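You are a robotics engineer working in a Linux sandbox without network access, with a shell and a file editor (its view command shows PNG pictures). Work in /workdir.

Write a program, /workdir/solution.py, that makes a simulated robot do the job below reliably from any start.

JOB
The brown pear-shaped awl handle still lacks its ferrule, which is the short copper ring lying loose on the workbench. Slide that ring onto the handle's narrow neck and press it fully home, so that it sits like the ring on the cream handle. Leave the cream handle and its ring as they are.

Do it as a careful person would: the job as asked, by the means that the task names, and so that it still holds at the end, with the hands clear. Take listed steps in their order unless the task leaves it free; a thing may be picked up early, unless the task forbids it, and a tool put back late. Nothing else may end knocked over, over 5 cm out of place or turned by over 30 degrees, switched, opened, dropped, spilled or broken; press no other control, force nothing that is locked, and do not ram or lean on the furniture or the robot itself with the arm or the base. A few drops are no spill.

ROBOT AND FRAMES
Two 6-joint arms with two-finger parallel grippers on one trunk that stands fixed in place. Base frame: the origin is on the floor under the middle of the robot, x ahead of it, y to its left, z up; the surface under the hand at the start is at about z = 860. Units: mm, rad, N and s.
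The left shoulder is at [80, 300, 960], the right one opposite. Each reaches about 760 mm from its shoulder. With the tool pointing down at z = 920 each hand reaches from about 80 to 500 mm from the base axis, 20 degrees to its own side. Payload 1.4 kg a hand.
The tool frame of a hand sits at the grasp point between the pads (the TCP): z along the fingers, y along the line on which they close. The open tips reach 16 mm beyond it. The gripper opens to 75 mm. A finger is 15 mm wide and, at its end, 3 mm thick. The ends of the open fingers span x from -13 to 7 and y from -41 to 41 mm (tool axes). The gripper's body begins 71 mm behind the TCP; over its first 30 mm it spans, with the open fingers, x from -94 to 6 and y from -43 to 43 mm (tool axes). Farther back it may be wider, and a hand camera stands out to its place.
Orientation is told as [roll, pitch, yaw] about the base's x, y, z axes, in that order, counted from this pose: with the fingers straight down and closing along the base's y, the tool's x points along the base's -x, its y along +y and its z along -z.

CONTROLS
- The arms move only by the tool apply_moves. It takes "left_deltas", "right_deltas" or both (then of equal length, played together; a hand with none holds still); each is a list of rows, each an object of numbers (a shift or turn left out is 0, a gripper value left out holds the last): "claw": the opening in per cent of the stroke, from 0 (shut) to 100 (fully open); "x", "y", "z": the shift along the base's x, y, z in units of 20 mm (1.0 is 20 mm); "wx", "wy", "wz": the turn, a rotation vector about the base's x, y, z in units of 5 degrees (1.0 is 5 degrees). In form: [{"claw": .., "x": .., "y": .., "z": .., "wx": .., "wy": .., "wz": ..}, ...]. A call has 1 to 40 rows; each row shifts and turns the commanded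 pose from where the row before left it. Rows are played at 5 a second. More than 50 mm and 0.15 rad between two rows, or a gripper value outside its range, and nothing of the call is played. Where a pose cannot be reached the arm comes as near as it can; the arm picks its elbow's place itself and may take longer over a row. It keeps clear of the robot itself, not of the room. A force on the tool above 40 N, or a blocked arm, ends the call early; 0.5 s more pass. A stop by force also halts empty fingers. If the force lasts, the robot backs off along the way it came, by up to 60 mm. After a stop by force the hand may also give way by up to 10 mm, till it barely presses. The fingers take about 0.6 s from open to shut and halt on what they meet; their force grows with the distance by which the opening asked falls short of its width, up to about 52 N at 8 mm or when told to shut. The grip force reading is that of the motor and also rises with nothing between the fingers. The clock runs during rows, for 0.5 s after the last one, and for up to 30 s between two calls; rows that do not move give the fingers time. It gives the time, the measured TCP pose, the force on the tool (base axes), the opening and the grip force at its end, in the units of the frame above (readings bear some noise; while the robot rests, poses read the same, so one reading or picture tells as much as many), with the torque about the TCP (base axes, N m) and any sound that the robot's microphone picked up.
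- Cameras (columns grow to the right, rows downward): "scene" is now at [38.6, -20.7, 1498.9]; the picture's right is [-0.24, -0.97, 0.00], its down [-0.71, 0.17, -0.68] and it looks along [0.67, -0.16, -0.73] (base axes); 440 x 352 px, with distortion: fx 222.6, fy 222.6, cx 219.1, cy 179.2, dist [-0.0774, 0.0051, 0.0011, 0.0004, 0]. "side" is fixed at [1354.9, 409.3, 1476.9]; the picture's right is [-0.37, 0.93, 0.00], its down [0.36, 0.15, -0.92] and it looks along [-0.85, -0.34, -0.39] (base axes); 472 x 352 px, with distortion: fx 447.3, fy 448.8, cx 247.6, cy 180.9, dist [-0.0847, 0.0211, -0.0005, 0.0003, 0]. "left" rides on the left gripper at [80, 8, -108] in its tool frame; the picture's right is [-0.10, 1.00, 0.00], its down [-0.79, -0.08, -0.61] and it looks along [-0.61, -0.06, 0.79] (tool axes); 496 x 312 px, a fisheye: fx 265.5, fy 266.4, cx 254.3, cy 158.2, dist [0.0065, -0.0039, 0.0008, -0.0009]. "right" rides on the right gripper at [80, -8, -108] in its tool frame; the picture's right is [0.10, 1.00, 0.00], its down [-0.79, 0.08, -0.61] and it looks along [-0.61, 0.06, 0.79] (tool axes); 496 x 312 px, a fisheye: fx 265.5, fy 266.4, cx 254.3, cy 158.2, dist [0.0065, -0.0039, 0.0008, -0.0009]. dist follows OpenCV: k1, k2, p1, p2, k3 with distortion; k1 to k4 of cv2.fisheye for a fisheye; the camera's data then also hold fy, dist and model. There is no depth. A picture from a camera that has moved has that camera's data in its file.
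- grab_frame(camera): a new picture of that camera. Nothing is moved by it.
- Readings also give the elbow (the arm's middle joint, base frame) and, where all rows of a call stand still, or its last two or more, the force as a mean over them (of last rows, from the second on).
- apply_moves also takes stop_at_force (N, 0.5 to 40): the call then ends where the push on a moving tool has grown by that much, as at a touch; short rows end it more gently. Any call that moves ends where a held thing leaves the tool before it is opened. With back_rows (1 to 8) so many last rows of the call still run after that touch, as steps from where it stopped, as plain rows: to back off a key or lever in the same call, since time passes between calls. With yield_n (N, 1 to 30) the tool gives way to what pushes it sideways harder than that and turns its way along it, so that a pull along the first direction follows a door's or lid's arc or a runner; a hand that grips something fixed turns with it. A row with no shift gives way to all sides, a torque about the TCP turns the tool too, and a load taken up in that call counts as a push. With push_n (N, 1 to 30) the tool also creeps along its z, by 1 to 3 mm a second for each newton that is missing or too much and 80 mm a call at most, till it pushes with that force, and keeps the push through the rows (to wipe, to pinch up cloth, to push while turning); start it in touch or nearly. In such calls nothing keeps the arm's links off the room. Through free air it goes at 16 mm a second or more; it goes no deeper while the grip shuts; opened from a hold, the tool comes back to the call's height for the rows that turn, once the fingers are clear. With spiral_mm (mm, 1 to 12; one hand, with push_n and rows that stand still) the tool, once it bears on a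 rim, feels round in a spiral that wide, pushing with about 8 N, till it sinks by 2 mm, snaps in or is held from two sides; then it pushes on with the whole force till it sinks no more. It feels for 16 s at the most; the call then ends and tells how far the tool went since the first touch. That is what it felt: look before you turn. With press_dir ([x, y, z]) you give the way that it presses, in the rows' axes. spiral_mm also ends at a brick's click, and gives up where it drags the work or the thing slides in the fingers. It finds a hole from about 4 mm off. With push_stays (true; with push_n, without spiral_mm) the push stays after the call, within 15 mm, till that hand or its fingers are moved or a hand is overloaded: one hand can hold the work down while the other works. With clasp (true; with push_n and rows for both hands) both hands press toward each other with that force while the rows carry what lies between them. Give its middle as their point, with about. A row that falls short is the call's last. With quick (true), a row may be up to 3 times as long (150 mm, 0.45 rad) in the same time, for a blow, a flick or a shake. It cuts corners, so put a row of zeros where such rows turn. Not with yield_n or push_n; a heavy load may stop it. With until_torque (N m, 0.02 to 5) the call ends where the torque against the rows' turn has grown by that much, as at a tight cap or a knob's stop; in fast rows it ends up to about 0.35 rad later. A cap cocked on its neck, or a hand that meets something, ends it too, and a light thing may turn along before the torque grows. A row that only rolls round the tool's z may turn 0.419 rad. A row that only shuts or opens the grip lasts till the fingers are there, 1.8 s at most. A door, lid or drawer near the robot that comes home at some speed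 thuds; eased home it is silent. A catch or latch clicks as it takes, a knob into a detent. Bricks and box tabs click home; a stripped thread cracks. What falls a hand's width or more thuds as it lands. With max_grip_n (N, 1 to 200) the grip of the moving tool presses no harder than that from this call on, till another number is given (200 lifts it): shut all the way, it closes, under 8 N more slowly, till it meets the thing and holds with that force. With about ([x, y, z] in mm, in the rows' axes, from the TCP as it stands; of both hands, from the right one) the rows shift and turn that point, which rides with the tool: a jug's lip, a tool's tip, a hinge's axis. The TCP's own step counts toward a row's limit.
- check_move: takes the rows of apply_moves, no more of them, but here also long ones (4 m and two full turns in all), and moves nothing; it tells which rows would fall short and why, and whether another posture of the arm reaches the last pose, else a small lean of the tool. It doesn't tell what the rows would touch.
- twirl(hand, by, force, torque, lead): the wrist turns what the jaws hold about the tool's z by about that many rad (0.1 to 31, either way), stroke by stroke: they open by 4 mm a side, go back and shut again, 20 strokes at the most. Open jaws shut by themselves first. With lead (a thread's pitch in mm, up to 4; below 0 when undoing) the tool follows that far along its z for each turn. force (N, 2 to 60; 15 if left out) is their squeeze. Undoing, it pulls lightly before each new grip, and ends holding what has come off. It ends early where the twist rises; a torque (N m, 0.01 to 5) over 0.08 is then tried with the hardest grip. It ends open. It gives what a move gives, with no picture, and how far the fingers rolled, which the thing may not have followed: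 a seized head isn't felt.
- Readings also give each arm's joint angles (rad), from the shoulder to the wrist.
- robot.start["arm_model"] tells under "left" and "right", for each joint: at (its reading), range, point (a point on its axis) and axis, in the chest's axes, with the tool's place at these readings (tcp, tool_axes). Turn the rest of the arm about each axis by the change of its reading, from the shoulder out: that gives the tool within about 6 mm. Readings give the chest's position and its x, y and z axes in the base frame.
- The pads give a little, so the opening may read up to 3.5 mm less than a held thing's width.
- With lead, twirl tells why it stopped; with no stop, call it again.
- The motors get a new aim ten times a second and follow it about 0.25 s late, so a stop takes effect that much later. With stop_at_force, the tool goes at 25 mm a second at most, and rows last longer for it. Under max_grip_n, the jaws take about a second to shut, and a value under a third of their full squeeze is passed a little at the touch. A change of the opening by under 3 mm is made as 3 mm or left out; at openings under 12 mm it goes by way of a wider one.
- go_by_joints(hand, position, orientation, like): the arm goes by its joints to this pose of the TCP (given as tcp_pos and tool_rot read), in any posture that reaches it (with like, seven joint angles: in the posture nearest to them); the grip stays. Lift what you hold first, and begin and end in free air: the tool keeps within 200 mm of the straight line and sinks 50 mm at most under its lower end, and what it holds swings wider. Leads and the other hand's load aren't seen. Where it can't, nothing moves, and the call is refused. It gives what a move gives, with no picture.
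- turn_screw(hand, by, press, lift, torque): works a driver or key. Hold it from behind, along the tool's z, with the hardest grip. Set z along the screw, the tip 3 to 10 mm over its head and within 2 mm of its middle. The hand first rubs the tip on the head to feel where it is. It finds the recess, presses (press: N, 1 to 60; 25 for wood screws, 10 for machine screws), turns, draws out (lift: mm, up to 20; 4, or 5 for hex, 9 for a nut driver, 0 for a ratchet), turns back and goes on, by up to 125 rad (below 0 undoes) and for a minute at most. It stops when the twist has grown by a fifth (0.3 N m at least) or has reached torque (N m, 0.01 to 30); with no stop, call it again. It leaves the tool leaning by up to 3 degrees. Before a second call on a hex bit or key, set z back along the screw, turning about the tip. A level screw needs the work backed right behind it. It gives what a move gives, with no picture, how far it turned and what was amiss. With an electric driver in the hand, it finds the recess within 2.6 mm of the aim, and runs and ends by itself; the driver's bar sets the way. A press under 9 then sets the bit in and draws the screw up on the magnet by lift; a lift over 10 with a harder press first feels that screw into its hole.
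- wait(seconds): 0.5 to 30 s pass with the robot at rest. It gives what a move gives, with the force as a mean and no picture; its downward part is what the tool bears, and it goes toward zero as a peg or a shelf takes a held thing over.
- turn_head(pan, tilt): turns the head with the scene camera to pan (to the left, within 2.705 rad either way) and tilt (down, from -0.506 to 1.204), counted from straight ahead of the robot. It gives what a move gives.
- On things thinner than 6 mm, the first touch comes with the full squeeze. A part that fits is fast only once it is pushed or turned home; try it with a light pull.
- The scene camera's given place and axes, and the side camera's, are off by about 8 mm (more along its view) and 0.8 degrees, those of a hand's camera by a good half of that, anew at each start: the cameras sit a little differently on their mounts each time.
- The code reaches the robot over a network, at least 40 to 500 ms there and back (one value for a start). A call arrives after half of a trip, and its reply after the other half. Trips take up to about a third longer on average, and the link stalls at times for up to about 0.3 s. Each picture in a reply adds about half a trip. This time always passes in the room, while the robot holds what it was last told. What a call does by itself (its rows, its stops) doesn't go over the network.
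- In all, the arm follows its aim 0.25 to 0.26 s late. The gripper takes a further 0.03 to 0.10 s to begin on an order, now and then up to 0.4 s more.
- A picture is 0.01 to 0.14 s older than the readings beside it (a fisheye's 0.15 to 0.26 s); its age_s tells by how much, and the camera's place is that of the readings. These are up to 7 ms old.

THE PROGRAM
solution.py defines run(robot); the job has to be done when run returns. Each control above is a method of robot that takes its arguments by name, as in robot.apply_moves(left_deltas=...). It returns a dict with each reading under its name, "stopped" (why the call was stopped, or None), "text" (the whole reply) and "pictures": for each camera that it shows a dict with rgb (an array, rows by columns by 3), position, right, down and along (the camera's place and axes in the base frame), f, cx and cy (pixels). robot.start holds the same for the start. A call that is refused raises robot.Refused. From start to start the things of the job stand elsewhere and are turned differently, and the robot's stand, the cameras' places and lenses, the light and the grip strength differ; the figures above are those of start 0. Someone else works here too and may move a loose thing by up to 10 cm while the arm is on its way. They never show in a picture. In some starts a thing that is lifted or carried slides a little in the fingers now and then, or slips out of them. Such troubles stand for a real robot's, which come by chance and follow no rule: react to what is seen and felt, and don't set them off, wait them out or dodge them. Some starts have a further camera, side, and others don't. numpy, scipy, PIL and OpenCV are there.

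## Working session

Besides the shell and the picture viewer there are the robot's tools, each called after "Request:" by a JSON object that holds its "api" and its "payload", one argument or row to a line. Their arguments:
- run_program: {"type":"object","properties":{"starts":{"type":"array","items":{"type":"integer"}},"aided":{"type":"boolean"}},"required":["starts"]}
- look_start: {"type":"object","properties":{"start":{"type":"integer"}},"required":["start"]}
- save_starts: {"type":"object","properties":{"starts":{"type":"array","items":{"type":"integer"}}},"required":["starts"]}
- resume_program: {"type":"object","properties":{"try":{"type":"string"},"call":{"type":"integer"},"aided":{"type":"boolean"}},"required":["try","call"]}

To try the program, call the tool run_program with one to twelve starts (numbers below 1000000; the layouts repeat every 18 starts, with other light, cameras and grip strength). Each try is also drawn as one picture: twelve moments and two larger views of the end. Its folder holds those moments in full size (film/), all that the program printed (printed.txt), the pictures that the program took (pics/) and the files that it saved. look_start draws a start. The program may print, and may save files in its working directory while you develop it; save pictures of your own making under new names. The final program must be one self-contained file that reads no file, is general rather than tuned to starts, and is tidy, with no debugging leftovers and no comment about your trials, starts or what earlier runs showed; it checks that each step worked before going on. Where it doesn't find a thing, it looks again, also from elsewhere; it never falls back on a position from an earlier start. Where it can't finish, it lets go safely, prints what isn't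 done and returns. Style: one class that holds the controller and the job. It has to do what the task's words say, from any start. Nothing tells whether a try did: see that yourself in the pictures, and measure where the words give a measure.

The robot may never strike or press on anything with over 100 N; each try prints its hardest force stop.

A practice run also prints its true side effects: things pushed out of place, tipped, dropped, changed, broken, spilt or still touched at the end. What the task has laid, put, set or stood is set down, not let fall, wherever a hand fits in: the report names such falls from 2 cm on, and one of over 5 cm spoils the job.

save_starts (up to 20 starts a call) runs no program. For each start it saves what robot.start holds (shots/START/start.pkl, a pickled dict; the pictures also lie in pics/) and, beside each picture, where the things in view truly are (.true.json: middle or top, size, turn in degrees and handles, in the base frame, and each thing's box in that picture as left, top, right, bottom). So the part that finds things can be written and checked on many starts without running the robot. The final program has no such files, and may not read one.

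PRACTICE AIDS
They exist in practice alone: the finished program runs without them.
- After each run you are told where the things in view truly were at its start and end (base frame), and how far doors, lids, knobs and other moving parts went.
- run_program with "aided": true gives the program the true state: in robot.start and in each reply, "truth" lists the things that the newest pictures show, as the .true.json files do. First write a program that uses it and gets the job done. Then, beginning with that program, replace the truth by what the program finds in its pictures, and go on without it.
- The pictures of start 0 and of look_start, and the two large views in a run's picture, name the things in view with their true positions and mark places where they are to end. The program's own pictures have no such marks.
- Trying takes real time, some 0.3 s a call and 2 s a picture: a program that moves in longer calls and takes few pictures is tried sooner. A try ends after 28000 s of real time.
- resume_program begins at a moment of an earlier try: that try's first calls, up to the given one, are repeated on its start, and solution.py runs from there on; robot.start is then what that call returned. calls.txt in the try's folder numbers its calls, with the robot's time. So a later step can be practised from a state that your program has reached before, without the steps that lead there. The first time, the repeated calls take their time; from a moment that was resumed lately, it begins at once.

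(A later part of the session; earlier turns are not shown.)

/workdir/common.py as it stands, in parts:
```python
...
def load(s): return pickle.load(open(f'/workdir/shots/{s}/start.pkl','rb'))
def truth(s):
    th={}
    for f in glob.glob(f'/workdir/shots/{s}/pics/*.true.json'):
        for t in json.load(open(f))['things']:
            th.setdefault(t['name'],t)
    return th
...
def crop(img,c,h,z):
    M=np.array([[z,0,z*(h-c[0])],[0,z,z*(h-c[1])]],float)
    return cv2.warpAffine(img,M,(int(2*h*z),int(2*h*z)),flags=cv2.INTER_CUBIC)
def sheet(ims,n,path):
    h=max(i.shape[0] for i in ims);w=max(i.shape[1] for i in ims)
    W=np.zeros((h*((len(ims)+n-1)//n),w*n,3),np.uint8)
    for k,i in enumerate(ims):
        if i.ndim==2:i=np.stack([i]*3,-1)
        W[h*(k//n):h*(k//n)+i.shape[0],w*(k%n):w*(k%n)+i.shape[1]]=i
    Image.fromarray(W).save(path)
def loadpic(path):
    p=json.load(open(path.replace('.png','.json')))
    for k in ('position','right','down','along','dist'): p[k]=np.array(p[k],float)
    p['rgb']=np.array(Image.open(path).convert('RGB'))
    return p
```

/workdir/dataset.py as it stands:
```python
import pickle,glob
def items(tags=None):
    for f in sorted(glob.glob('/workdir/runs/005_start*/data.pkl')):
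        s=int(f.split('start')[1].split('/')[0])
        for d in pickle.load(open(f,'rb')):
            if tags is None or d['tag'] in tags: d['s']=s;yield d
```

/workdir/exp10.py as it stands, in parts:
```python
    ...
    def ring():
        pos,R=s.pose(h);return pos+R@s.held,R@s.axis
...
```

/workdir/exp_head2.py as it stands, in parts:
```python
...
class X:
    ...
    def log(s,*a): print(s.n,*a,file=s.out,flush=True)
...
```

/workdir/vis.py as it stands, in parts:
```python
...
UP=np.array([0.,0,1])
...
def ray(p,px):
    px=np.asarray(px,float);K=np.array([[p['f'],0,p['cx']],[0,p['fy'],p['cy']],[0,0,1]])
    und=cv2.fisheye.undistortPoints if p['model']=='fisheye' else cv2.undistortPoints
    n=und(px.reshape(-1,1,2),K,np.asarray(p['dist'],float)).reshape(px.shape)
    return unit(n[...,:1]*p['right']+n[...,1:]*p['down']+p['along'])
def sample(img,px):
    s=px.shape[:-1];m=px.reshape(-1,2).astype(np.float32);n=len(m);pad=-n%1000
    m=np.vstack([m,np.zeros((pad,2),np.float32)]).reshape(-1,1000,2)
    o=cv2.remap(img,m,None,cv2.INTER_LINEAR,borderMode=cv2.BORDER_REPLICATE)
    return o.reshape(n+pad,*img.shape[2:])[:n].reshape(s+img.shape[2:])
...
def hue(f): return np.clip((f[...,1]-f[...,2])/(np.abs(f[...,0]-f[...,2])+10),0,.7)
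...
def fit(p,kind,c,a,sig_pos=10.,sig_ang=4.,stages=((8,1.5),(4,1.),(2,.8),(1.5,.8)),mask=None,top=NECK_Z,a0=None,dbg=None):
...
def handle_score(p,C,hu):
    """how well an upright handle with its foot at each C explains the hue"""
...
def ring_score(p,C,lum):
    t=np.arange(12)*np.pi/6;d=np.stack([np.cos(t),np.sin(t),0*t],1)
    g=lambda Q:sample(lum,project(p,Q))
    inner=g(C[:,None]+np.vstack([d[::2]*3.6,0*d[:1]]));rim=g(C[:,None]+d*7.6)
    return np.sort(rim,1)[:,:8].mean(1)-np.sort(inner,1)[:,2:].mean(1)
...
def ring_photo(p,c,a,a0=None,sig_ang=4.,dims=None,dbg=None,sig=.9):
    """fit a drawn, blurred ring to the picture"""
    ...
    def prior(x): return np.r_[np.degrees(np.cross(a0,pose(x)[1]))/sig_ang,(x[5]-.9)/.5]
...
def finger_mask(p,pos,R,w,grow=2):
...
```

```bash
cd /workdir; python -c "
import pickle
d=pickle.load(open('shots/0/start.pkl','rb'))
print(d.keys())
print(d['arm_model'])
print(d['text'] if 'text' in d else '')
print({k:(v if k!='rgb' else v.shape) for k,v in d['pictures']['scene'].items()})
"; cat shots/0/pics/*scene*.true.json | head -c 3000; ls runs; ls runs/016_start7; cat kin.py
```

```text
dict_keys(['stopped', 'text', 't', 'left_tcp_pos', 'left_tool_rot', 'left_wrist_force', 'left_moment', 'left_grip_width', 'left_finger_force', 'left_joint angles', 'left_elbow', 'right_tcp_pos', 'right_tool_rot', 'right_wrist_force', 'right_moment', 'right_grip_width', 'right_finger_force', 'right_joint angles', 'right_elbow', 'chest position', 'chest axes', 'head pan, tilt', 'pictures', 'arm_model'])
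{'left': {'at': [0.00506, 0.46443, 0.0, 1.62298, 1.04999, 1.57778, -0.00489], 'range': [[-2.58309, 3.01942], [-1.53589, 2.05949], [0.0, 0.0], [0.03491, 3.05433], [-1.53589, 1.53589], [0.03491, 3.10669], [-2.05949, 2.05949]], 'point': [[60.0, 300.0, -40.9], [80.0, 299.9, 0.0], [80.0, 299.9, 0.0], [198.2, 299.3, 236.0], [440.9, 298.1, 167.2], [480.7, 297.9, 93.3], [441.4, 298.3, 57.9]], 'axis': [[0.0, 0.0, -1.0], [0.005, 1.0, 0.0], [0.0, 0.0, 0.0], [0.005, 1.0, 0.0], [0.005, 1.0, 0.0], [1.0, -0.005, 0.0041], [-0.0041, -0.0069, 1.0]], 'slides': [False, False, False, False, False, False, False], 'tcp': [397.9, 299.7, -73.3], 'tool_axes': [[-0.9999, 0.0098, -0.0041], [0.0098, 0.9999, 0.0069], [0.0041, 0.0069, -1.0]]}, 'right': {'at': [-0.00471, 0.46461, 0.0, 1.62769, 1.04598, 1.56364, -0.00768], 'range': [[-2.58309, 3.01942], [-1.53589, 2.05949], [0.0, 0.0], [0.03491, 3.05433], [-1.53589, 1.53589], [0.03491, 3.10669], [-2.05949, 2.05949]], 'point': [[60.0, -300.0, -40.9], [80.0, -300.1, 0.0], [80.0, -300.1, 0.0], [198.3, -300.6, 236.0], [440.6, -301.7, 166.0], [480.3, -302.0, 92.1], [441.0, -301.5, 56.7]], 'axis': [[0.0, 0.0, 1.0], [0.0047, 1.0, 0.0], [0.0, 0.0, 0.0], [0.0047, 1.0, 0.0], [0.0047, 1.0, 0.0], [-1.0, 0.0047, -0.0033], [0.0033, 0.0072, -1.0]], 'slides': [False, False, False, False, False, False, False], 'tcp': [397.4, -300.7, -74.5], 'tool_axes': [[-1.0, -0.0029, -0.0034], [-0.003, 1.0, 0.0071], [0.0033, 0.0072, -1.0]]}}
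t: 0.0
left_tcp_pos: [398.0, 299.7, 886.6]
left_tool_rot: [0.007, -0.004, -0.011]
left_wrist_force: [-0.1, 0.0, -0.1]
left_moment: [-0.05, -0.05, 0.01]
left_grip_width: 75.0
left_finger_force: 0.1
left_joint angles: [0.005, 0.464, 0.0, 1.623, 1.051, 1.578, -0.005]
left_elbow: [198.1, 299.0, 1196.0]
right_tcp_pos: [397.4, -300.7, 885.6]
right_tool_rot: [0.007, -0.003, 0.003]
right_wrist_force: [0.0, 0.5, 0.7]
right_moment: [0.02, 0.04, 0.04]
right_grip_width: 75.0
right_finger_force: 0.0
right_joint angles: [-0.005, 0.464, 0.0, 1.628, 1.045, 1.564, -0.007]
right_elbow: [198.2, -301.0, 1195.9]
chest position: [-0.0, 0.1, 959.8]
chest axes: [[1.0, 0.0, 0.0], [0.0, 1.0, 0.0], [0.0, 0.0, 1.0]]
head pan, tilt: [-0.239, 0.817]
{'position': array([  38.6,  -20.7, 1498.9]), 'right': array([-0.2377, -0.9713,  0.    ]), 'down': array([-0.7079,  0.1732, -0.6847]), 'along': array([ 0.6651, -0.1627, -0.7288]), 'f': 222.6, 'cx': 219.1, 'cy': 179.2, 'fy': 222.6, 'dist': array([-0.0774,  0.0051,  0.0011,  0.0004,  0.    ]), 'model': 'radial', 'age_s': 0.026, 'rgb': (352, 440, 3)}
{"time_s": 0.0, "things": [{"name": "walnut awl handle", "centre": [479.0, 62.0, 900.0], "size": [39.0, 39.0, 80.0], "yaw": 128.0, "tilt": 0, "foot_top_z": [860.0, 940.0], "box": [158, 207, 170, 226]}, {"name": "copper ferrule", "centre": [530.0, -150.0, 867.0], "size": [17.0, 16.0, 14.0], "yaw": -90.0, "tilt": 0, "foot_top_z": [860.0, 874.0]}, {"name": "sliding caliper", "centre": [714.0, -330.0, 863.0], "size": [200.0, 68.0, 5.0], "yaw": 90.0, "tilt": 0, "foot_top_z": [860.0, 865.0], "box": [231, 157, 261, 166]}, {"name": "caliper slider", "centre": [706.0, -391.0, 864.0], "handles": [[714.0, -374.0, 870.0]], "moves": "slides", "axis": [0.0, 1.0, 0.0], "now": -0.0, "shut_open": [0.0, 120.0]}, {"name": "speed dial",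 "centre": [682.0, 444.0, 967.0], "handles": [[679.0, 444.0, 967.0]], "moves": "turns", "axis": [1.0, 0.0, 0.0], "pivot": [695.0, 444.0, 967.0], "now": 0.0, "shut_open": [0.0, 270.0], "box": [44, 176, 53, 180]}, {"name": "lathe switch", "centre": [687.0, 492.0, 965.0], "handles": [[676.0, 492.0, 962.0]], "moves": "turns", "axis": [0.0, 1.0, 0.0], "pivot": [694.0, 492.0, 967.0], "now": -16.0, "shut_open": [-16.0, 16.0], "box": [31, 177, 42, 182]}, {"name": "pencil", "centre": [750.0, -180.0, 864.0], "size": [172.0, 8.0, 8.0], "yaw": -5.0, "tilt": 0, "foot_top_z": [860.0, 868.0], "box": [213, 146, 220, 172]}, {"name": "half-inch copper pipe", "centre": [765.0, -345.0, 868.0], "size": [260.0, 17.0, 16.0], "yaw": -89.0, "tilt": 0, "foot_top_z": [860.0, 876.0], "box": [223, 145, 267, 156]}, {"name": "cherry blank", "centre": [755.0, -105.0, 880.0], "size": [174.0, 40.0, 40.0], "yaw": -3.0, "tilt": 0, "foot_top_z": [860.0, 900.0], "box": [192, 141, 207, 175]}, {"name": "steel awl shaft", "centre": [819.0, -320.0, 862.0], "size": [4.0, 4.0, 100.0], "yaw": 0.0, "tilt": 90, "foot_top_z": [859.0, 864.0]}, {"name": "spindle gouge", "centre": [861.0, 187.0, 877.0], "size": [399.0, 34.0, 34.0], "yaw": -1.0, "tilt": 0, "foot_top_z": [860.0, 894.0], "handles": [[800.0, 188.0, 877.0]], "box": [123, 129, 135, 189]}, {"name": "maple blank", "centre": [750.0, -30.0, 880.0], "size": [174.0, 40.0, 40.0], "yaw": 2.0, "tilt": 0, "foot_top_z": [860.0, 900.0], "box": [173, 145, 190, 180]}]}002_start0
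003_start0
004_start0
005_start1
005_start13
005_start16
005_start22
005_start3
005_start5
005_start6
005_start9
006_start10
007_start10
008_start10
009_start7
010_start7
011_start7
012_start7
013_start24
013_start7
014_start7
015_start7
016_start7
017_start7
018_start7
calls.txt
data.pkl
film
film.png
log.txt
pics
printed.txt
solution.py
from common import *
from scipy.spatial.transform import Rotation as Rot
from scipy.optimize import least_squares
st=load(0); AM=st['arm_model']; CH=np.array(st['chest position'])
def fk(h,q,pts=False):
    m=AM[h];R=np.eye(3);t=np.zeros(3);P=[]
    for i in range(7):
        a=np.array(m['axis'][i]);p=np.array(m['point'][i])
        P.append(R@p+t+CH)
        if np.linalg.norm(a)<.5: continue
        r=Rot.from_rotvec(a/np.linalg.norm(a)*(q[i]-m['at'][i])).as_matrix()
        t=t+R@(p-r@p);R=R@r
    out=R@np.array(m['tcp'])+t+CH, R@np.array(m['tool_axes']).T
    return out+(P,) if pts else out
R0=np.diag([-1.,1,-1])
def pose(az,tilt,above=False):
    R=Rot.from_euler('z',az).as_matrix()@Rot.from_euler('y',-tilt).as_matrix()@R0
    return R@np.diag([-1.,-1,1]) if above else R
def ik(h,p,R,q0=None):
    m=AM[h];idx=[0,1,3,4,5,6];rg=np.array(m['range'])[idx]
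    q=np.array(m['at'] if q0 is None else q0,float)
    def f(x):
        q[idx]=x;a,b=fk(h,q)
        return np.r_[a-p,200*Rot.from_matrix(b@R.T).as_rotvec()]
    r=least_squares(f,np.clip(q[idx],rg[:,0]+1e-4,rg[:,1]-1e-4),bounds=(rg[:,0],rg[:,1]))
    q[idx]=r.x
    return q.copy(),np.linalg.norm(r.fun)
if __name__=='__main__':
    print(np.round(np.array(AM['right']['tool_axes']),2))
    for z in(868,905,945):
      for tilt in(0,15,25,30,35,40,45,50,60,70,80):
        best=0;row=[]
        for r in range(400,780,10):
            q,e=ik('right',np.array([60+r,-300,z]),pose(0,np.radians(tilt)))
            if e<.5: best=r;row.append((r,np.round(q[[1,3,4]],2)))
        print(z,tilt,best,row[0] if row else None,row[-3] if len(row)>2 else None)
```

View /workdir/start0/pics/000_scene.png

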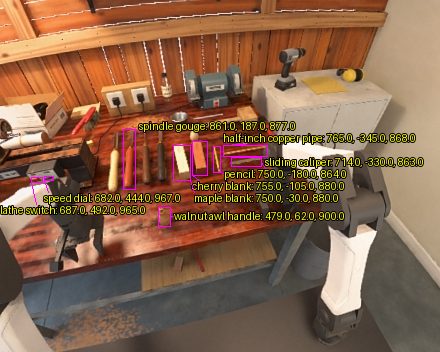

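```bash
cd /workdir; cat runs/018_start7/log.txt | grep PRESS | cut -c1-190; python -c "
from common import *
from dataset import items
L=list(items(['survey']));print([(d['s'],d['cam']) for d in L]);print(L[0].keys(),L[0]['T'] if 'T' in L[0] else '')
sheet([d['pic']['rgb'][::-1,::-1] for d in L[:6]],2,'pics/a.png')"
```

```text
14 PRESS 0 2 pos [-2.  -0.1 -0.8] e [0. 0. 0.] true [  0.   0. -13.] [0. 0. 0.] 0 F [6.  0.1 5.1] 11.3 None []
16 PRESS 1 5 pos [-3.  -0.5 -1.5] e [1.7 0.1 0. ] true [  0.   0. -13.] [0. 0. 0.] 0 F [-0.2  0.9  3.5] 11.3 None []
18 PRESS 2 9 pos [-3.4  0.2 -2.6] e [2.3 0.5 0. ] true [  0.   0. -13.] [0. 0. 0.] 0 F [-3.2  0.   7.1] 11.3 None []
20 PRESS 3 13 pos [-2.8 -0.1 -3.9] e [ 2.  -0.2  0. ] true [  0.   0. -13.] [0. 0. 0.] 0 F [ 1.7 -0.1 13.1] 11.3 None []
22 PRESS 4 17 pos [-3.7 -0.4 -5. ] e [0.8 0.  0. ] true [  0.   0. -13.] [0. 0. 0.] 0 F [-3.  -0.3 14.1] 11.3 None []
24 PRESS 5 21 pos [-4.4 -0.1 -7. ] e [1.2 0.4 0. ] true [  0.6   0.8 -14. ] [0. 0. 0.] 0 F [-3.  -0.2 18.9] 11.3 None []
26 PRESS 6 25 pos [-5.9 -0.9 -9.7] e [1.2 0.1 0. ] true [  0.   0. -14.] [1.4 0.1 0. ] 0 F [-6.5 -0.1 20. ] 11.3 None []
28 PRESS 7 28 pos [ -6.   -0.7 -15.1] e [2.2 0.9 0. ] true [  0.   0. -14.] [1.4 0.1 0. ] 0 F [-6.3  0.4 22.4] 11.3 None []
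30 PRESS 8 31 pos [ 2.2 -0.2 -2.8] e [1.8 0.6 0. ] true [  0.6   0.8 -14. ] [1.4 0.1 0. ] 1 F [-1.9 -1.   2.8] 11.3 stopped in row 4 (right hand): the arm was blocked (hand on something outs
[(1, 'left'), (1, 'right'), (13, 'left'), (13, 'right'), (16, 'left'), (16, 'right'), (22, 'left'), (22, 'right'), (3, 'left'), (3, 'right'), (5, 'left'), (5, 'right'), (6, 'left'), (6, 'right'), (9, 'left'), (9, 'right')]
dict_keys(['tag', 'cam', 'pic', 'truth', 'T', 'pose', 'width', 's']) {'walnut awl handle': array([639., 102., 900.]), 'copper ferrule': array([552., -57., 867.])}
```

View /workdir/pics/a.png

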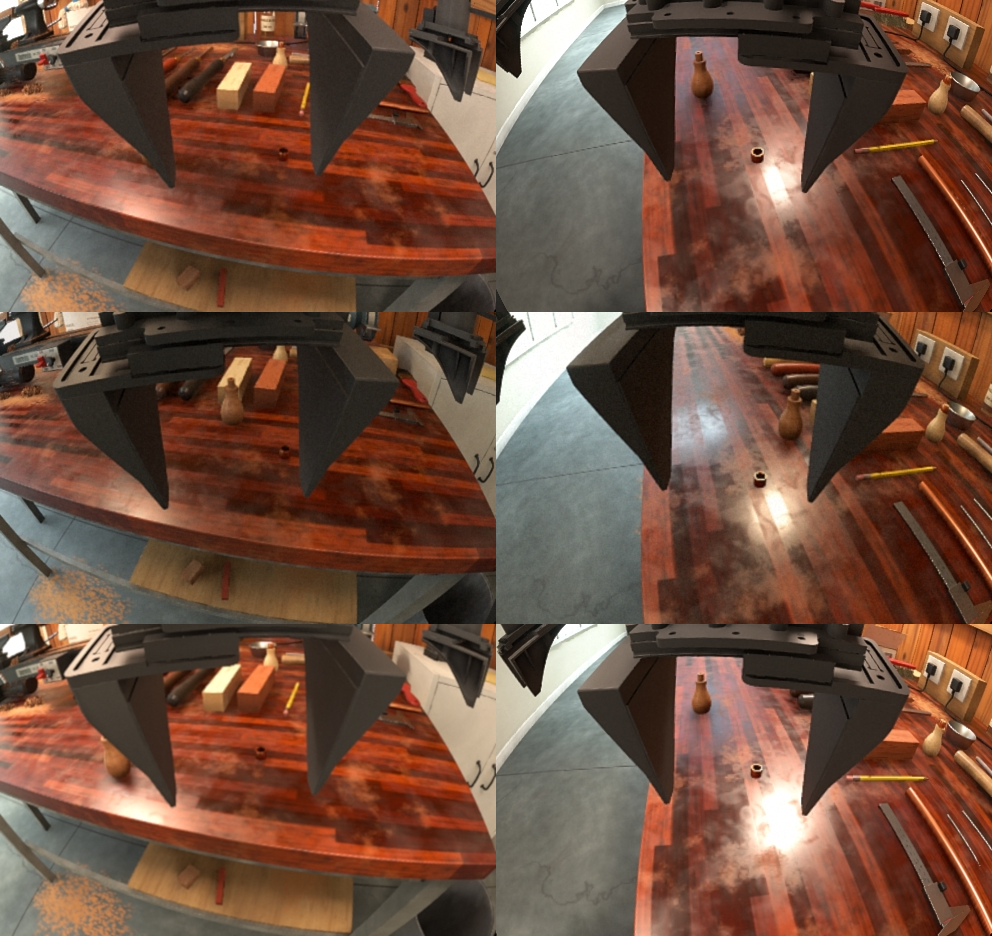

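```bash
cd /workdir; cat > t_glob.py <<'E'
from common import load,truth,sheet,crop
from vis import *
from dataset import items
import time
np.set_printoptions(suppress=True,precision=2,linewidth=200)
def plane(p,z,step,lim=800):
    H,W=p['rgb'].shape[:2];px=np.stack(np.meshgrid(np.arange(6,W-6,step),np.arange(6,H-6,step)),-1).reshape(-1,2).astype(float)
    v=ray(p,px);t=(z-p['position'][2])/np.minimum(v[:,2],-1e-3);C=p['position']+v*t[:,None]
    ok=(np.minimum(np.hypot(C[:,0]-60,C[:,1]-300),np.hypot(C[:,0]-60,C[:,1]+300))<lim)&(C[:,0]>250)&(t<1100)
    return C[ok],px[ok]
def peaks(px,sc,n,gap):
    out=[];sc=sc.copy()
    for k in range(n):
        i=sc.argmax();out.append(i);sc[np.sum((px-px[i])**2,1)<gap*gap]=-9
    return out
if __name__=='__main__':
  print('scene handle')
  for s in range(18):
    p=load(s)['pictures']['scene'];T=np.array(truth(s)['walnut awl handle']['centre'])-40*UP
    hu=hue(cv2.GaussianBlur(p['rgb'].astype(np.float32),(0,0),.6));C,px=plane(p,860,1.);sc=handle_score(p,C,hu);I=peaks(px,sc,3,10)
    print(s,[(np.round(C[i]-T)[:2].astype(int).tolist(),round(float(sc[i]),3)) for i in I])
  print('ring')
  for d in items(['survey']):
    p=d['pic'];T=d['T']['copper ferrule'];t0=time.time()
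    lum=np.log(cv2.GaussianBlur(p['rgb'].astype(np.float32),(0,0),.6)@np.float32([.6,.3,.1])+10)
    C,px=plane(p,874,.7);m=finger_mask(p,*d['pose'],75.);sc=ring_score(p,C,lum)-9*sample(m,px);I=peaks(px,sc,4,8);o=[]
    for i in I:
        r=ring_photo(p,C[i]-14*UP,UP);o.append((np.round(C[i]-T)[:2].astype(int).tolist(),round(float(sc[i]),2),round(float(r['q']),2)))
    print(d['s'],d['cam'],o,round(time.time()-t0,1))
E
python t_glob.py
```

```text
scene handle
0 [([228, -94], 0.108), ([-201, -375], 0.087), ([299, -90], 0.077)]
1 [([218, -397], 0.078), ([-291, -104], 0.045), ([7, 0], 0.04)]
2 [([16, 402], 0.034), ([-146, 6], 0.033), ([-180, -30], 0.033)]
3 [([6, 3], 0.084), ([312, -80], 0.082), ([301, -223], 0.065)]
4 [([-213, 173], 0.087), ([3, -7], 0.084), ([110, -119], 0.067)]
5 [([139, 344], 0.091), ([217, -410], 0.091), ([-83, -103], 0.059)]
6 [([-2, 12], 0.102), ([313, -343], 0.097), ([-49, -60], 0.06)]
7 [([10, 7], 0.089), ([152, 37], 0.075), ([135, 313], 0.059)]
8 [([179, -300], 0.094), ([5, -9], 0.077), ([-170, -532], 0.048)]
9 [([161, -282], 0.071), ([2, 12], 0.054), ([-113, 279], 0.053)]
10 [([2, 1], 0.08), ([227, 10], 0.056), ([199, 289], 0.056)]
11 [([48, 333], 0.088), ([-167, -523], 0.057), ([22, 262], 0.055)]
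12 [([7, 17], 0.112), ([73, 152], 0.088), ([99, -127], 0.074)]
13 [([163, -255], 0.079), ([-66, 373], 0.057), ([-103, 341], 0.042)]
14 [([254, -316], 0.077), ([-24, 267], 0.036), ([-258, -34], 0.036)]
15 [([235, -268], 0.096), ([-37, 371], 0.068), ([119, 480], 0.066)]
16 [([173, -410], 0.074), ([-160, -653], 0.048), ([-221, -670], 0.041)]
17 [([173, -356], 0.106), ([17, 13], 0.089), ([-108, -731], 0.062)]
ring
1 left [([-22, 19], 0.52, 0.87), ([46, 350], 0.44, 0.9), ([-239, -242], 0.3, 0.85), ([71, 361], 0.29, 0.8)] 0.7
1 right [([28, 23], 1.32, 0.96), ([14, 14], 0.49, 0.93), ([-12, -274], 0.3, 0.69), ([-1, -262], 0.2, 0.76)] 0.6
13 left [([-1, -5], 0.54, 0.92), ([-4, 180], 0.48, 0.82), ([62, 341], 0.47, 0.91), ([-253, -238], 0.37, 0.85)] 0.5
13 right [([3, 9], 1.05, 0.96), ([-11, 3], 0.7, 0.95), ([-26, -280], 0.28, 0.65), ([-17, -266], 0.2, 0.8)] 0.5
16 left [([7, -30], 0.55, 0.94), ([32, 293], 0.31, 0.93), ([-288, -291], 0.27, 0.98), ([81, 316], 0.23, 0.9)] 0.5
16 right [([5, -4], 0.86, 0.97), ([-56, -280], 0.29, 0.8), ([-11, -12], 0.28, 0.94), ([-105, -282], 0.25, 0.71)] 0.7
22 left [([0, 9], 0.56, 0.87), ([-152, -20], 0.37, 0.77), ([208, -35], 0.26, 0.86), ([127, 319], 0.23, 0.78)] 0.5
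22 right [([-8, -17], 0.91, 0.95), ([-20, -22], 0.22, 0.62), ([96, 155], 0.18, 0.53), ([246, 362], 0.17, 0.86)] 0.5
3 left [([-25, 19], 0.38, 0.88), ([95, 309], 0.18, 0.91), ([179, 307], 0.17, 0.89), ([-151, 201], 0.16, 0.74)] 0.5
3 right [([-23, -31], 0.63, 0.89), ([-194, 179], 0.38, 0.89), ([113, -251], 0.27, 0.74), ([-185, 201], 0.24, 0.87)] 0.6
5 left [([-17, -9], 0.58, 0.9), ([-269, -290], 0.3, 0.97), ([-10, 98], 0.3, 0.86), ([-28, 2], 0.25, 0.8)] 0.5
5 right [([23, 40], 0.77, 0.94), ([10, -121], 0.39, 0.84), ([-57, -279], 0.26, 0.65), ([9, 23], 0.23, 0.88)] 0.5
6 left [([4, -11], 0.58, 0.91), ([-248, -238], 0.31, 0.9), ([64, 344], 0.3, 0.87), ([119, 372], 0.27, 0.74)] 0.5
6 right [([3, 13], 0.58, 0.97), ([-11, 6], 0.44, 0.97), ([-35, -268], 0.25, 0.76), ([-27, -255], 0.19, 0.88)] 0.7
9 left [([17, -23], 0.61, 0.93), ([27, 310], 0.46, 0.91), ([-59, 305], 0.33, 0.74), ([-266, -304], 0.33, 0.98)] 0.5
9 right [([-34, -32], 0.64, 0.96), ([-50, -297], 0.28, 0.81), ([-98, -303], 0.24, 0.74), ([-20, -25], 0.22, 0.97)] 0.5
```

```bash
cd /workdir; cat > part_vision.py <<'E'
"""Slide the loose copper ring onto the neck of the walnut awl handle and press it home.

Lengths are in mm, forces in N. A part's pose is the middle of its foot and its axis. The arms
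read their poses some degrees wrong, so each part is measured by the camera of the hand that goes
for it, again and again on the way.
"""
import cv2
import numpy as np
from scipy.interpolate import CubicSpline
from scipy.ndimage import gaussian_filter1d
from scipy.spatial.transform import Rotation as Rot

UP = np.array([0.0, 0.0, 1.0])
BENCH_Z = 860.0

# The parts: the handle's radius over its height, its neck with the pilot hole, and the ring.
PROFILE = CubicSpline(
    [0, 2, 5, 9, 14, 19, 25, 31, 37, 43, 49, 55, 60, 63.5, 66],
    [11.5, 14.4, 16.6, 18.1, 19.15, 19.3, 18.8, 17.35, 15.2, 12.5, 10.55, 9.8, 10.5, 10.7, 10.35],
    bc_type="natural")
WAIST_Z, SHOULDER_Z, TOP_Z = 56.0, 66.0, 80.0
NECK_R, PILOT_R = 6.25, 1.5
RING_R, BORE_R, RING_H = 7.95, 6.3, 14.0


# ---------------------------------------------------------------- geometry and cameras

def unit(v):
    return v / (np.linalg.norm(v, axis=-1, keepdims=True) + 1e-12)


def turn(vector):
    return Rot.from_rotvec(vector).as_matrix()


def turn_between(start, end):
    return Rot.from_matrix(end @ start.T).as_rotvec()


def project(pic, points):
    """Pixels of points in a hand camera's fisheye picture."""
    d = points - pic["position"]
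    x, y, k = d @ pic["right"], d @ pic["down"], pic["dist"]
    r = np.hypot(x, y) + 1e-9
    t = np.arctan2(r, d @ pic["along"])
    s = t * t
    gain = t * (1 + s * (k[0] + s * (k[1] + s * (k[2] + s * k[3])))) / r
    return np.stack([pic["cx"] + pic["f"] * x * gain, pic["cy"] + pic["fy"] * y * gain], -1)


def rays(pic, pixels):
    lens = np.array([[pic["f"], 0, pic["cx"]], [0, pic["fy"], pic["cy"]], [0, 0, 1]])
    flat = cv2.fisheye.undistortPoints(pixels.reshape(-1, 1, 2).astype(float), lens, pic["dist"])
    flat = flat.reshape(pixels.shape)
    return unit(flat[..., :1] * pic["right"] + flat[..., 1:] * pic["down"] + pic["along"])


def sample(image, pixels):
    """The image's values at any array of pixels."""
    count = pixels.size // 2
    grid = np.resize(pixels.astype(np.float32), (count // 1000 + 1, 1000, 2))
    values = cv2.remap(image, grid, None, cv2.INTER_LINEAR, borderMode=cv2.BORDER_REPLICATE)
    return values.reshape(-1, *image.shape[2:])[:count].reshape(pixels.shape[:-1] + image.shape[2:])


def hidden(pic, points):
    """Whether points are masked or outside the picture."""
    return sample(pic["mask"], project(pic, points)) > 0.5


def cover(pic, points):
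    """Mask what the hull of the points hides."""
    hull = cv2.convexHull(np.round(project(pic, points)).astype(np.int32))
    cv2.fillConvexPoly(pic["mask"], hull, 1.0)
    cv2.polylines(pic["mask"], [hull], True, 1.0, 4)


def hue(rgb):
    """Yellowness of a warm colour: high on walnut, low on the red bench."""
    return np.clip((rgb[..., 1] - rgb[..., 2]) / (np.abs(rgb[..., 0] - rgb[..., 2]) + 10), 0, 0.7)


def cone(pic, point, degrees, step, scales):
    """Places around the line of sight to a point."""
    sight = point - pic["position"]
    side = unit(np.cross(sight, UP))
    above = unit(np.cross(side, sight))
    half = np.linalg.norm(sight) * np.radians(degrees)
    a, b = (g.reshape(-1, 1) for g in np.meshgrid(*[np.arange(-half, half, step)] * 2))
    return np.vstack([pic["position"] + (sight + a * side + b * above) * s for s in scales])


def level(pic, height, step):
    """Places at a height that the picture shows within an arm's length and a half."""
    rows, columns = pic["mask"].shape
    pixels = np.stack(np.meshgrid(np.arange(6, columns - 6, step), np.arange(6, rows - 6, step)), -1)
    sight = rays(pic, pixels.reshape(-1, 2))
    distance = (height - pic["position"][2]) / np.minimum(sight[:, 2], -1e-3)
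    return (pic["position"] + sight * distance[:, None])[(distance > 0) & (distance < 750)]


def peaks(places, scores, count, gap):
    """The best places with their scores, no two within the gap."""
    found, scores = [], scores.copy()
    while len(found) < count and len(scores) and np.isfinite(scores.max()):
        best = scores.argmax()
        found.append((places[best], scores[best]))
        scores[np.linalg.norm(places - places[best], axis=1) < gap] = -np.inf
    return found


def axes_seen(pic, point, axis):
    """The point's distance from the camera along and across an axis, and two ways across it."""
    sight = point - pic["position"]
    across = sight - (sight @ axis) * axis
    return sight @ axis, np.linalg.norm(across), unit(across), np.cross(axis, unit(across))


# ---------------------------------------------------------------- fitting outlines to edges

def slopes(pic, points, normals, moves):
    """Pixel shifts of outline points along their normals for each of some unit moves."""
    pixels = project(pic, points)
    return np.stack([np.sum((project(pic, points + 0.1 * m) - pixels) * normals, 1) * 10 for m in moves], 1)


def strips(pic, pixels, normals, width):
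    """Colours across an outline, in half pixels."""
    across = pixels[:, None] + np.arange(-width - 4, width + 4.01, 0.5)[:, None] * normals[:, None]
    along = (normals[:, ::-1] * [1, -1])[:, None]
    return sum(sample(pic["image"], across + k * along) for k in (-1, 0, 1)) / 3


def derivative(values, blur):
    return gaussian_filter1d(values, 2 * blur, 1, order=1) * 5 * blur


def on_strips(strength, offsets):
    """Each strip's strength at an offset in pixels from its middle."""
    last = strength.shape[1] - 1
    at = np.clip(last / 2 + 2 * offsets, 0, last - 1e-3)
    index, strip = at.astype(int), np.arange(len(strength))
    return strength[strip, index] * (1 + index - at) + strength[strip, index + 1] * (at - index)


def best_move(strength, slope, width, weight, drift):
    """The move that lays an outline on the strongest edges, held back by a weighted prior."""
    random = np.random.default_rng(0)
    shape = np.linalg.cholesky(np.linalg.inv(slope.T @ slope / len(slope) + np.diag((weight * width / 2) ** 2)))
    best = np.zeros(len(weight))
    for k in range(7):
        moves = best + 0.45 * width / 2 ** k * random.normal(size=(1500 if k < 2 else 400, len(best))) @ shape.T
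        moves[0] = best
        value = on_strips(strength, moves @ slope.T).sum(1) - 0.15 * np.sum(((drift + moves) * weight) ** 2, 1)
        best = moves[value.argmax()]
    return best


def mount_shift(pic, position, rotation, opening):
    """How far the camera sits from its told place, in tool axes, from the edges of the fingers."""
    points, tangents = [], []
    for side in (1, -1):
        for z in np.arange(-32, 12.1, 2):
            points.append([np.interp(z, [-32, 12], [-38.2, -7.6]), side * opening / 2, z])
            tangents.append([0.57, 0, 0.82])
        for z in np.arange(-43, 12.1, 1.5):
            thickness = np.interp(z, [-41, -26, -11, 4, 16], [19.2, 12.8, 6.7, 4.1, 1.2])
            points.append([6.8, side * (opening / 2 + thickness), z])
            tangents.append([0, -side * 0.3, 0.95])
        for y in (-0.5, 0, 0.5):
            points.append([5.5, side * (opening / 2 + y), 16])
            tangents.append([0, 1, 0])
    points, tangents = np.array(points) @ rotation.T + position, np.array(tangents) @ rotation.T
    shift = np.zeros(3)
    for width, blur in ((16, 2.0), (5, 1.0), (2, 0.8)):
        pixels = project(pic, points - shift)
        normals = unit(project(pic, points - shift + 0.1 * tangents) - pixels)[:, ::-1] * [1, -1]
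        change = derivative(strips(pic, pixels, normals, width), blur)
        edge = np.sqrt(change.mean(-1) ** 2 + 3 * (change[..., 0] - change[..., 1]) ** 2)
        slope = slopes(pic, points - shift, normals, np.eye(3))
        shift -= best_move(edge / (edge + 30), slope, width, np.zeros(3), np.zeros(3))
    return rotation.T @ shift


# ---------------------------------------------------------------- the handle

def handle_score(pic, feet, axis):
    """How well a handle standing at each of the feet explains the picture's hues."""
    hues = hue(cv2.GaussianBlur(pic["image"], (0, 0), 1))

    def at(points):
        return sample(hues, project(pic, points))

    sight = unit(feet + 40 * axis - pic["position"])
    side = unit(np.cross(sight, axis))
    below = np.cross(sight, side)
    heights = np.linspace(8, 63, 9)[:, None]
    middles, radii = feet[:, None] + heights * axis, PROFILE(heights)
    inside = at(middles)
    steps = [np.minimum(at(middles + s * (radii - 3.5)), inside) - at(middles + s * (radii + 4.5))
             for s in (side[:, None], -side[:, None])]
    for angle in (-0.7, 0, 0.7):
        way, belly = np.cos(angle) * below + np.sin(angle) * side, feet + 17 * axis
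        steps.append((at(belly + 14 * way) - at(belly + 24 * way))[:, None])
    steps = np.clip(np.hstack(steps), -0.05, 0.12)
    return steps.mean(1) - 0.35 * steps.std(1) - 0.4 * inside.std(1)


def handle_outline(pic, foot, axis, neck):
    """Evenly spread points of the handle's silhouette, and their outward normals in the picture."""
    along, across, away, side = axes_seen(pic, foot, axis)
    body = np.r_[np.arange(0, 12, 0.15), np.arange(12, SHOULDER_Z, 0.5)]
    stub = np.arange(SHOULDER_Z + 0.5, TOP_Z, 0.5)
    z, radius, flare = np.r_[body, stub], np.r_[PROFILE(body), 0 * stub + neck], np.r_[PROFILE(body, 1), 0 * stub]
    cosine = (flare * (along + z) - radius) / across
    z, radius, flare, cosine = (v[np.abs(cosine) < 1, None] for v in (z, radius, flare, cosine))
    points, normals = [], []
    for sign in (1, -1):
        out = cosine * away + sign * np.sqrt(1 - cosine ** 2) * side
        points.append(foot + z * axis + radius * out)
        normals.append(unit(out - flare * axis))
    angle = (np.arange(48)[:, None] + 0.5) * np.pi / 24
    out = np.cos(angle) * away + np.sin(angle) * side
    for z, radius in ((0, PROFILE(0)), (SHOULDER_Z, PROFILE(SHOULDER_Z)), (TOP_Z, neck)):
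        points.append(foot + z * axis + radius * out)
        normal = unit(np.cross(np.cross(axis, out), points[-1] - pic["position"]))
        normals.append(normal * np.sign(np.sum(normal * out, 1, keepdims=True)))
    points, normals = np.vstack(points), np.vstack(normals)

    beside = points + 0.3 * normals
    lines = beside[:, None] + np.arange(-24, 25)[:, None] * unit(beside - pic["position"])[:, None] - foot
    z = lines @ axis
    solid = np.where(z > SHOULDER_Z, neck, PROFILE(np.clip(z, 0, SHOULDER_Z))) * (z > 0) * (z < TOP_Z)
    free = (np.sum(lines ** 2, -1) - z ** 2 >= solid ** 2).all(1) & ~hidden(pic, points)
    pixels, keep = project(pic, points), []
    for k in range(len(points)):
        if free[k]:
            keep.append(k)
            free &= np.sum((pixels - pixels[k]) ** 2, 1) > 2.5 ** 2
    points, normals, pixels = points[keep], normals[keep], pixels[keep]
    tangents = project(pic, points + 0.1 * np.cross(normals, unit(points - pic["position"]))) - pixels
    flat = unit(tangents)[:, ::-1] * [1, -1]
    return points, flat * np.sign(np.sum(flat * (project(pic, points + 0.1 * normals) - pixels), 1, keepdims=True))


def fit_handle(pic, foot, axis, neck, reach=8):
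    """Lay the handle's outline on edges within reach (pixels). Gives foot, axis and quality."""
    first_middle, first_axis = foot + 40 * axis, axis
    for width, blur in ((reach, 1.5), (min(reach, 4), 1.0), (2, 0.8), (1.5, 0.8)):
        points, normals = handle_outline(pic, foot, axis, neck)
        if len(points) < 20:
            return foot, axis, 0.0
        colours = strips(pic, project(pic, points), normals, width)
        change = derivative(colours, blur) / (gaussian_filter1d(colours, 2 * blur + 4, 1) + 10)
        edge = np.sqrt(change.mean(-1) ** 2 + 6 * np.sum(np.diff(change) ** 2, -1))
        strength = edge / (edge + 0.3)
        if width > 3:
            fall = np.maximum(-derivative(hue(colours), blur), 0)
            strength += 0.7 * fall / (fall + 0.1)
        middle = foot + 40 * axis
        hinges = np.array(axes_seen(pic, middle, axis)[2:])
        slope = slopes(pic, points, normals, [*np.eye(3), *(np.radians(np.cross(h, points - middle)) for h in hinges)])
        drift = np.r_[middle - first_middle, hinges @ np.degrees(np.cross(first_axis, axis))]
        move = best_move(strength, slope, width, np.array([0.1, 0.1, 0.1, 0.25, 0.25]), drift)
        axis = turn(np.radians(move[3:] @ hinges)) @ axis
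        foot = middle + move[:3] - 40 * axis
    on, inside, outside = (on_strips(strength, slope @ move + d).mean() for d in (0, -2.5, 2.5))
    return foot, axis, on - (inside + outside) / 2


# ---------------------------------------------------------------- the ring

def ring_score(pic, tops):
    """How much brighter the rim is than the bore, for a standing ring with its top at each place."""
    light = np.log(cv2.GaussianBlur(pic["image"], (0, 0), 0.6) @ np.float32([0.6, 0.3, 0.1]) + 10)
    angle = np.arange(12) * np.pi / 6
    around = np.stack([np.cos(angle), np.sin(angle), 0 * angle], 1)
    bore = sample(light, project(pic, tops[:, None] + np.vstack([3.6 * around[::2], np.zeros(3)])))
    rim = sample(light, project(pic, tops[:, None] + 7.6 * around))
    return np.sort(rim)[:, :8].mean(1) - np.sort(bore)[:, 2:].mean(1)


def ring_layers(sight, eye, axis, recess):
    """Shares of background, bore, rim and shaded wall in each ray from an eye (told from the
    ring's foot), and each ray's distance from the ring's axis. With a recess, the neck's end
    with its pilot hole lies that deep in the bore."""
    def within(distance, radius):
        return np.clip(0.5 - (distance - radius) / (1.5 * np.hypot(*np.gradient(distance)) + 1e-6), 0, 1)

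    height = eye @ axis
    away = unit(height * axis - eye)
    x, y, z = sight @ away, sight @ np.cross(axis, away), sight @ axis
    flat = np.hypot(x, y)
    side, ahead, fall = -(eye @ away) * y / flat, -(eye @ away) * x / flat, np.minimum(z / flat, -1e-3)

    def beyond(z):
        return np.clip((z - height) / fall - ahead, -60, 60)

    at_top = np.hypot(side, beyond(RING_H))
    nearest = np.hypot(side, np.clip(0, beyond(RING_H), beyond(0)))
    top, bore = within(at_top, RING_R), within(at_top, BORE_R)
    rim, wall = top - bore, np.maximum(within(nearest, RING_R) - top, 0)
    across = np.clip(side / RING_R, -1, 1)
    rise = np.clip((height + fall * (ahead - RING_R * np.sqrt(1 - across ** 2))) / RING_H, 0, 1) ** 2
    layers = [1 - top - wall, bore, rim, rim * across, rim * beyond(RING_H) / RING_R]
    for knot in np.linspace(-1, 1, 5):
        band = wall * np.maximum(0, 1 - 2 * np.abs(across - knot))
        layers += [band * rise, band * (1 - rise)]
    if recess is not None:
        at_end = np.hypot(side, beyond(RING_H - recess))
        layers += [np.minimum(within(at_end, BORE_R), bore), within(at_end, PILOT_R)]
    return np.stack(layers, -1).astype(np.float32), nearest


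def fit_ring(pic, foot, axis, recess=None, rounds=9):
    """Match a drawn and blurred ring to the picture. Gives foot, axis, quality and recess."""
    middle = foot + RING_H / 2 * axis
    distance = np.linalg.norm(middle - pic["position"])
    scale, centre = pic["f"] / distance, project(pic, middle)
    half = int(10.6 * scale + 4)
    size, corner = 2 * half + 1, np.round(centre) - half
    pixels = corner + np.stack(np.meshgrid(*[np.arange(size)] * 2), -1).reshape(-1, 2)
    colours = sample(pic["image"], pixels)
    sight = rays(pic, corner + np.stack(np.meshgrid(*[np.arange(2 * size) / 2 - 0.25] * 2), -1)).astype(np.float32)
    a, b = ((pixels - centre) / half).T
    smooth = np.stack([1 + 0 * a, a, b, a * a, a * b, b * b], 1)
    hinges = np.array(axes_seen(pic, middle, axis)[2:])
    view = unit(middle - pic["position"])
    ways = np.array([hinges[1], np.cross(view, hinges[1]), view])

    def pose(x):
        tilted = turn(np.radians(x[3:5] @ hinges)) @ axis
        return middle + x[:3] @ ways - RING_H / 2 * tilted, tilted

    def drawn(x):
        place, tilted = pose(x)
        layers, nearest = ring_layers(sight, pic["position"] - place, tilted, None if recess is None else x[6])
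        layers = cv2.GaussianBlur(layers, (0, 0), 2 * max(x[5], 0.2))
        layers = layers.reshape(size, 2, size, 2, -1).mean((1, 3)).reshape(size * size, -1)
        return np.hstack([layers[:, :1] * smooth, layers[:, 1:]]), nearest[::2, ::2].ravel()

    def misfit(basis):
        basis, wanted = basis * weight[:, None], colours * weight[:, None]
        return basis @ np.linalg.solve(basis.T @ basis + 0.01 * np.eye(basis.shape[1]), basis.T @ wanted) - wanted

    def residuals(x, noise):
        return np.r_[misfit(drawn(x)[0]).ravel() / noise, x[3:5] / 4, (x[5] - 0.9) / 0.5]

    x = np.array([0, 0, 0, 0, 0, 0.9] + ([] if recess is None else [recess]))
    probes = np.array([0.05, 0.05, 0.01 * distance, 0.5, 0.5, 0.025, 0.05])[:len(x)]
    limits = np.array([1, 1, 0.06 * distance, 4, 4, 0.3, 0.6])[:len(x)]
    weight = window = np.clip((RING_R + 1 - drawn(x)[1]) * scale + 3, 0, 1)
    for k in range(rounds):
        if k in (2, 4):
            error = np.linalg.norm(misfit(drawn(x)[0]), axis=1) / np.maximum(weight, 1e-3)
            weight = window / np.hypot(1, error / (2.5 * np.median(error[window > 0.5]) + 1e-3))
        noise = np.sqrt(3 * np.sum(misfit(drawn(x)[0]) ** 2) / np.sum(weight ** 2)) + 1e-3
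        now = residuals(x, noise)
        slope = np.stack([(residuals(x + d, noise) - now) / d.sum() for d in np.diag(probes)], 1)
        step = -np.linalg.solve(slope.T @ slope + 1e-6 * np.eye(len(x)), slope.T @ now)
        x = x + step / max(1, np.max(np.abs(step) / limits))
    quality = 1 - np.sum(misfit(drawn(x)[0]) ** 2) / (np.sum(misfit(smooth) ** 2) + 1e-3)
    return *pose(x), quality, None if recess is None else x[6]

E
cat > t_new.py <<'E'
from part_vision import *
import vis,time
from dataset import items
np.set_printoptions(suppress=True,precision=2,linewidth=200)
def prep(p,pose=None,w=75.):
    p['image']=p['rgb'].astype(np.float32);p['mask']=vis.finger_mask(p,*pose,w);p['dist']=np.array(p['dist'],float);return p
if __name__=='__main__':
  import pickle
  D=pickle.load(open('runs/016_start7/data.pkl','rb'))
  for d in D[:14]:
    p=prep(d['pic'],d['pose'],d['width'])
    if d['tag']=='survey': print(mount_shift(p,*d['pose'],75.),vis.mount_shift(p,*d['pose'],75.))
    if 'c' in d:
        t=time.time();print(fit_handle(p,d['c']+1,d['a'],NECK_R),time.time()-t);r=vis.fit(p,'handle',d['c']+1,d['a'],mask=p['mask']);print(r['c'],r['a'],r['q'])
        t=time.time();print(fit_ring(p,*d['ring']),time.time()-t);r=vis.ring_photo(p,*d['ring']);print(r['c'],r['a'],r['q'])
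        C=cone(p,d['c']+40*UP,5,1.5,[1])-40*UP;print(handle_score(p,C,UP).max(),vis.handle_score(p,C,vis.hue(cv2.GaussianBlur(p['image'],(0,0),1))).max())
E
python t_new.py
```

```text
[-4.25 -1.81 -0.86] (array([-4.22, -1.8 , -0.91]), np.float64(0.5809368184871144))
(array([468.76,  37.1 , 858.33]), array([0.05, 0.01, 1.  ]), np.float64(0.24578038082811343)) 0.05148148536682129
[469.17  37.25 857.23] [0.06 0.03 1.  ] 0.26270398535789585
(array([470.55,  41.95, 954.69]), array([0.1 , 0.03, 0.99]), np.float64(0.9320383340888784), None) 0.12615656852722168
[470.55  41.95 954.69] [0.1  0.03 0.99] 0.9320401768731974
0.050498668 0.051314674
(array([468.26,  36.37, 859.25]), array([0.08, 0.05, 1.  ]), np.float64(0.23973393259802833)) 0.04758763313293457
[468.43  36.56 859.06] [0.09 0.05 0.99] 0.2577002439459929
(array([472.49,  38.15, 941.59]), array([0.08, 0.03, 1.  ]), np.float64(0.9148244063933527), None) 0.13167929649353027
[472.49  38.15 941.59] [0.08 0.03 1.  ] 0.9148264369220516
0.061879672 0.062131308
(array([469.43,  37.55, 858.56]), array([0.03, 0.01, 1.  ]), np.float64(0.220861989534413)) 0.05010843276977539
[469.72  37.81 858.46] [0.03 0.01 1.  ] 0.258787671126515
(array([472.69,  39.14, 944.99]), array([-0.11, -0.12,  0.99]), np.float64(0.9186575531238893), None) 0.126312255859375
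[472.69  39.14 944.99] [-0.11 -0.12  0.99] 0.9186591996266238
0.07194149 0.07290607
(array([468.74,  36.96, 858.86]), array([0.05, 0.03, 1.  ]), np.float64(0.20771061099197674)) 0.051834821701049805
[468.82  37.01 858.81] [0.05 0.03 1.  ] 0.20854120287429362
(array([467.66,  35.28, 937.94]), array([-0.09, -0.11,  0.99]), np.float64(0.9221124724393789), None) 0.12847638130187988
[467.66  35.28 937.94] [-0.09 -0.11  0.99] 0.9221138066692027
0.08332476 0.08350389
(array([468.37,  36.78, 858.9 ]), array([0.06, 0.03, 1.  ]), np.float64(0.1926832994428882)) 0.04878950119018555
[468.69  37.12 858.65] [0.06 0.03 1.  ] 0.22160673301596318
(array([470.73,  38.03, 940.93]), array([-0.11, -0.13,  0.99]), np.float64(0.921694805086905), None) 0.12806081771850586
[470.73  38.03 940.93] [-0.11 -0.13  0.99] 0.9216964723197771
0.07722398 0.07706338
```

```bash
cd /workdir; ls runs/018_start7/pics | tr '\n' ' '; tail -5 runs/018_start7/log.txt | cut -c1-420; python -c "
from common import *
fs=sorted(glob.glob('runs/018_start7/pics/*right.png'))[-12:]
ims=[]
for f in fs:
    p=loadpic(f);im=crop(p['rgb'],(256,128),40,2.5)[::-1,::-1].copy();cv2.putText(im,f[-13:-10],(2,12),0,.45,(0,255,0));ims.append(im)
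sheet(ims,6,'pics/a.png')"
```

```text
048_right.json 048_right.png 049_right.json 049_right.png 051_right.json 051_right.png 056_right.json 056_right.png 059_right.json 059_right.png 061_right.json 061_right.png 064_right.json 064_right.png 066_right.json 066_right.png 068_right.json 068_right.png 070_right.json 070_right.png 073_right.json 073_right.png 075_right.json 075_right.png 077_right.json 077_right.png 079_right.json 079_right.png 082_right.json 082_right.png 22 PRESS 4 17 pos [-3.7 -0.4 -5. ] e [0.8 0.  0. ] true [  0.   0. -13.] [0. 0. 0.] 0 F [-3.  -0.3 14.1] 11.3 None []
24 PRESS 5 21 pos [-4.4 -0.1 -7. ] e [1.2 0.4 0. ] true [  0.6   0.8 -14. ] [0. 0. 0.] 0 F [-3.  -0.2 18.9] 11.3 None []
26 PRESS 6 25 pos [-5.9 -0.9 -9.7] e [1.2 0.1 0. ] true [  0.   0. -14.] [1.4 0.1 0. ] 0 F [-6.5 -0.1 20. ] 11.3 None []
28 PRESS 7 28 pos [ -6.   -0.7 -15.1] e [2.2 0.9 0. ] true [  0.   0. -14.] [1.4 0.1 0. ] 0 F [-6.3  0.4 22.4] 11.3 None []
30 PRESS 8 31 pos [ 2.2 -0.2 -2.8] e [1.8 0.6 0. ] true [  0.6   0.8 -14. ] [1.4 0.1 0. ] 1 F [-1.9 -1.   2.8] 11.3 stopped in row 4 (right hand): the arm was blocked (hand on something outside); the commanded pose is now the measured one []
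```

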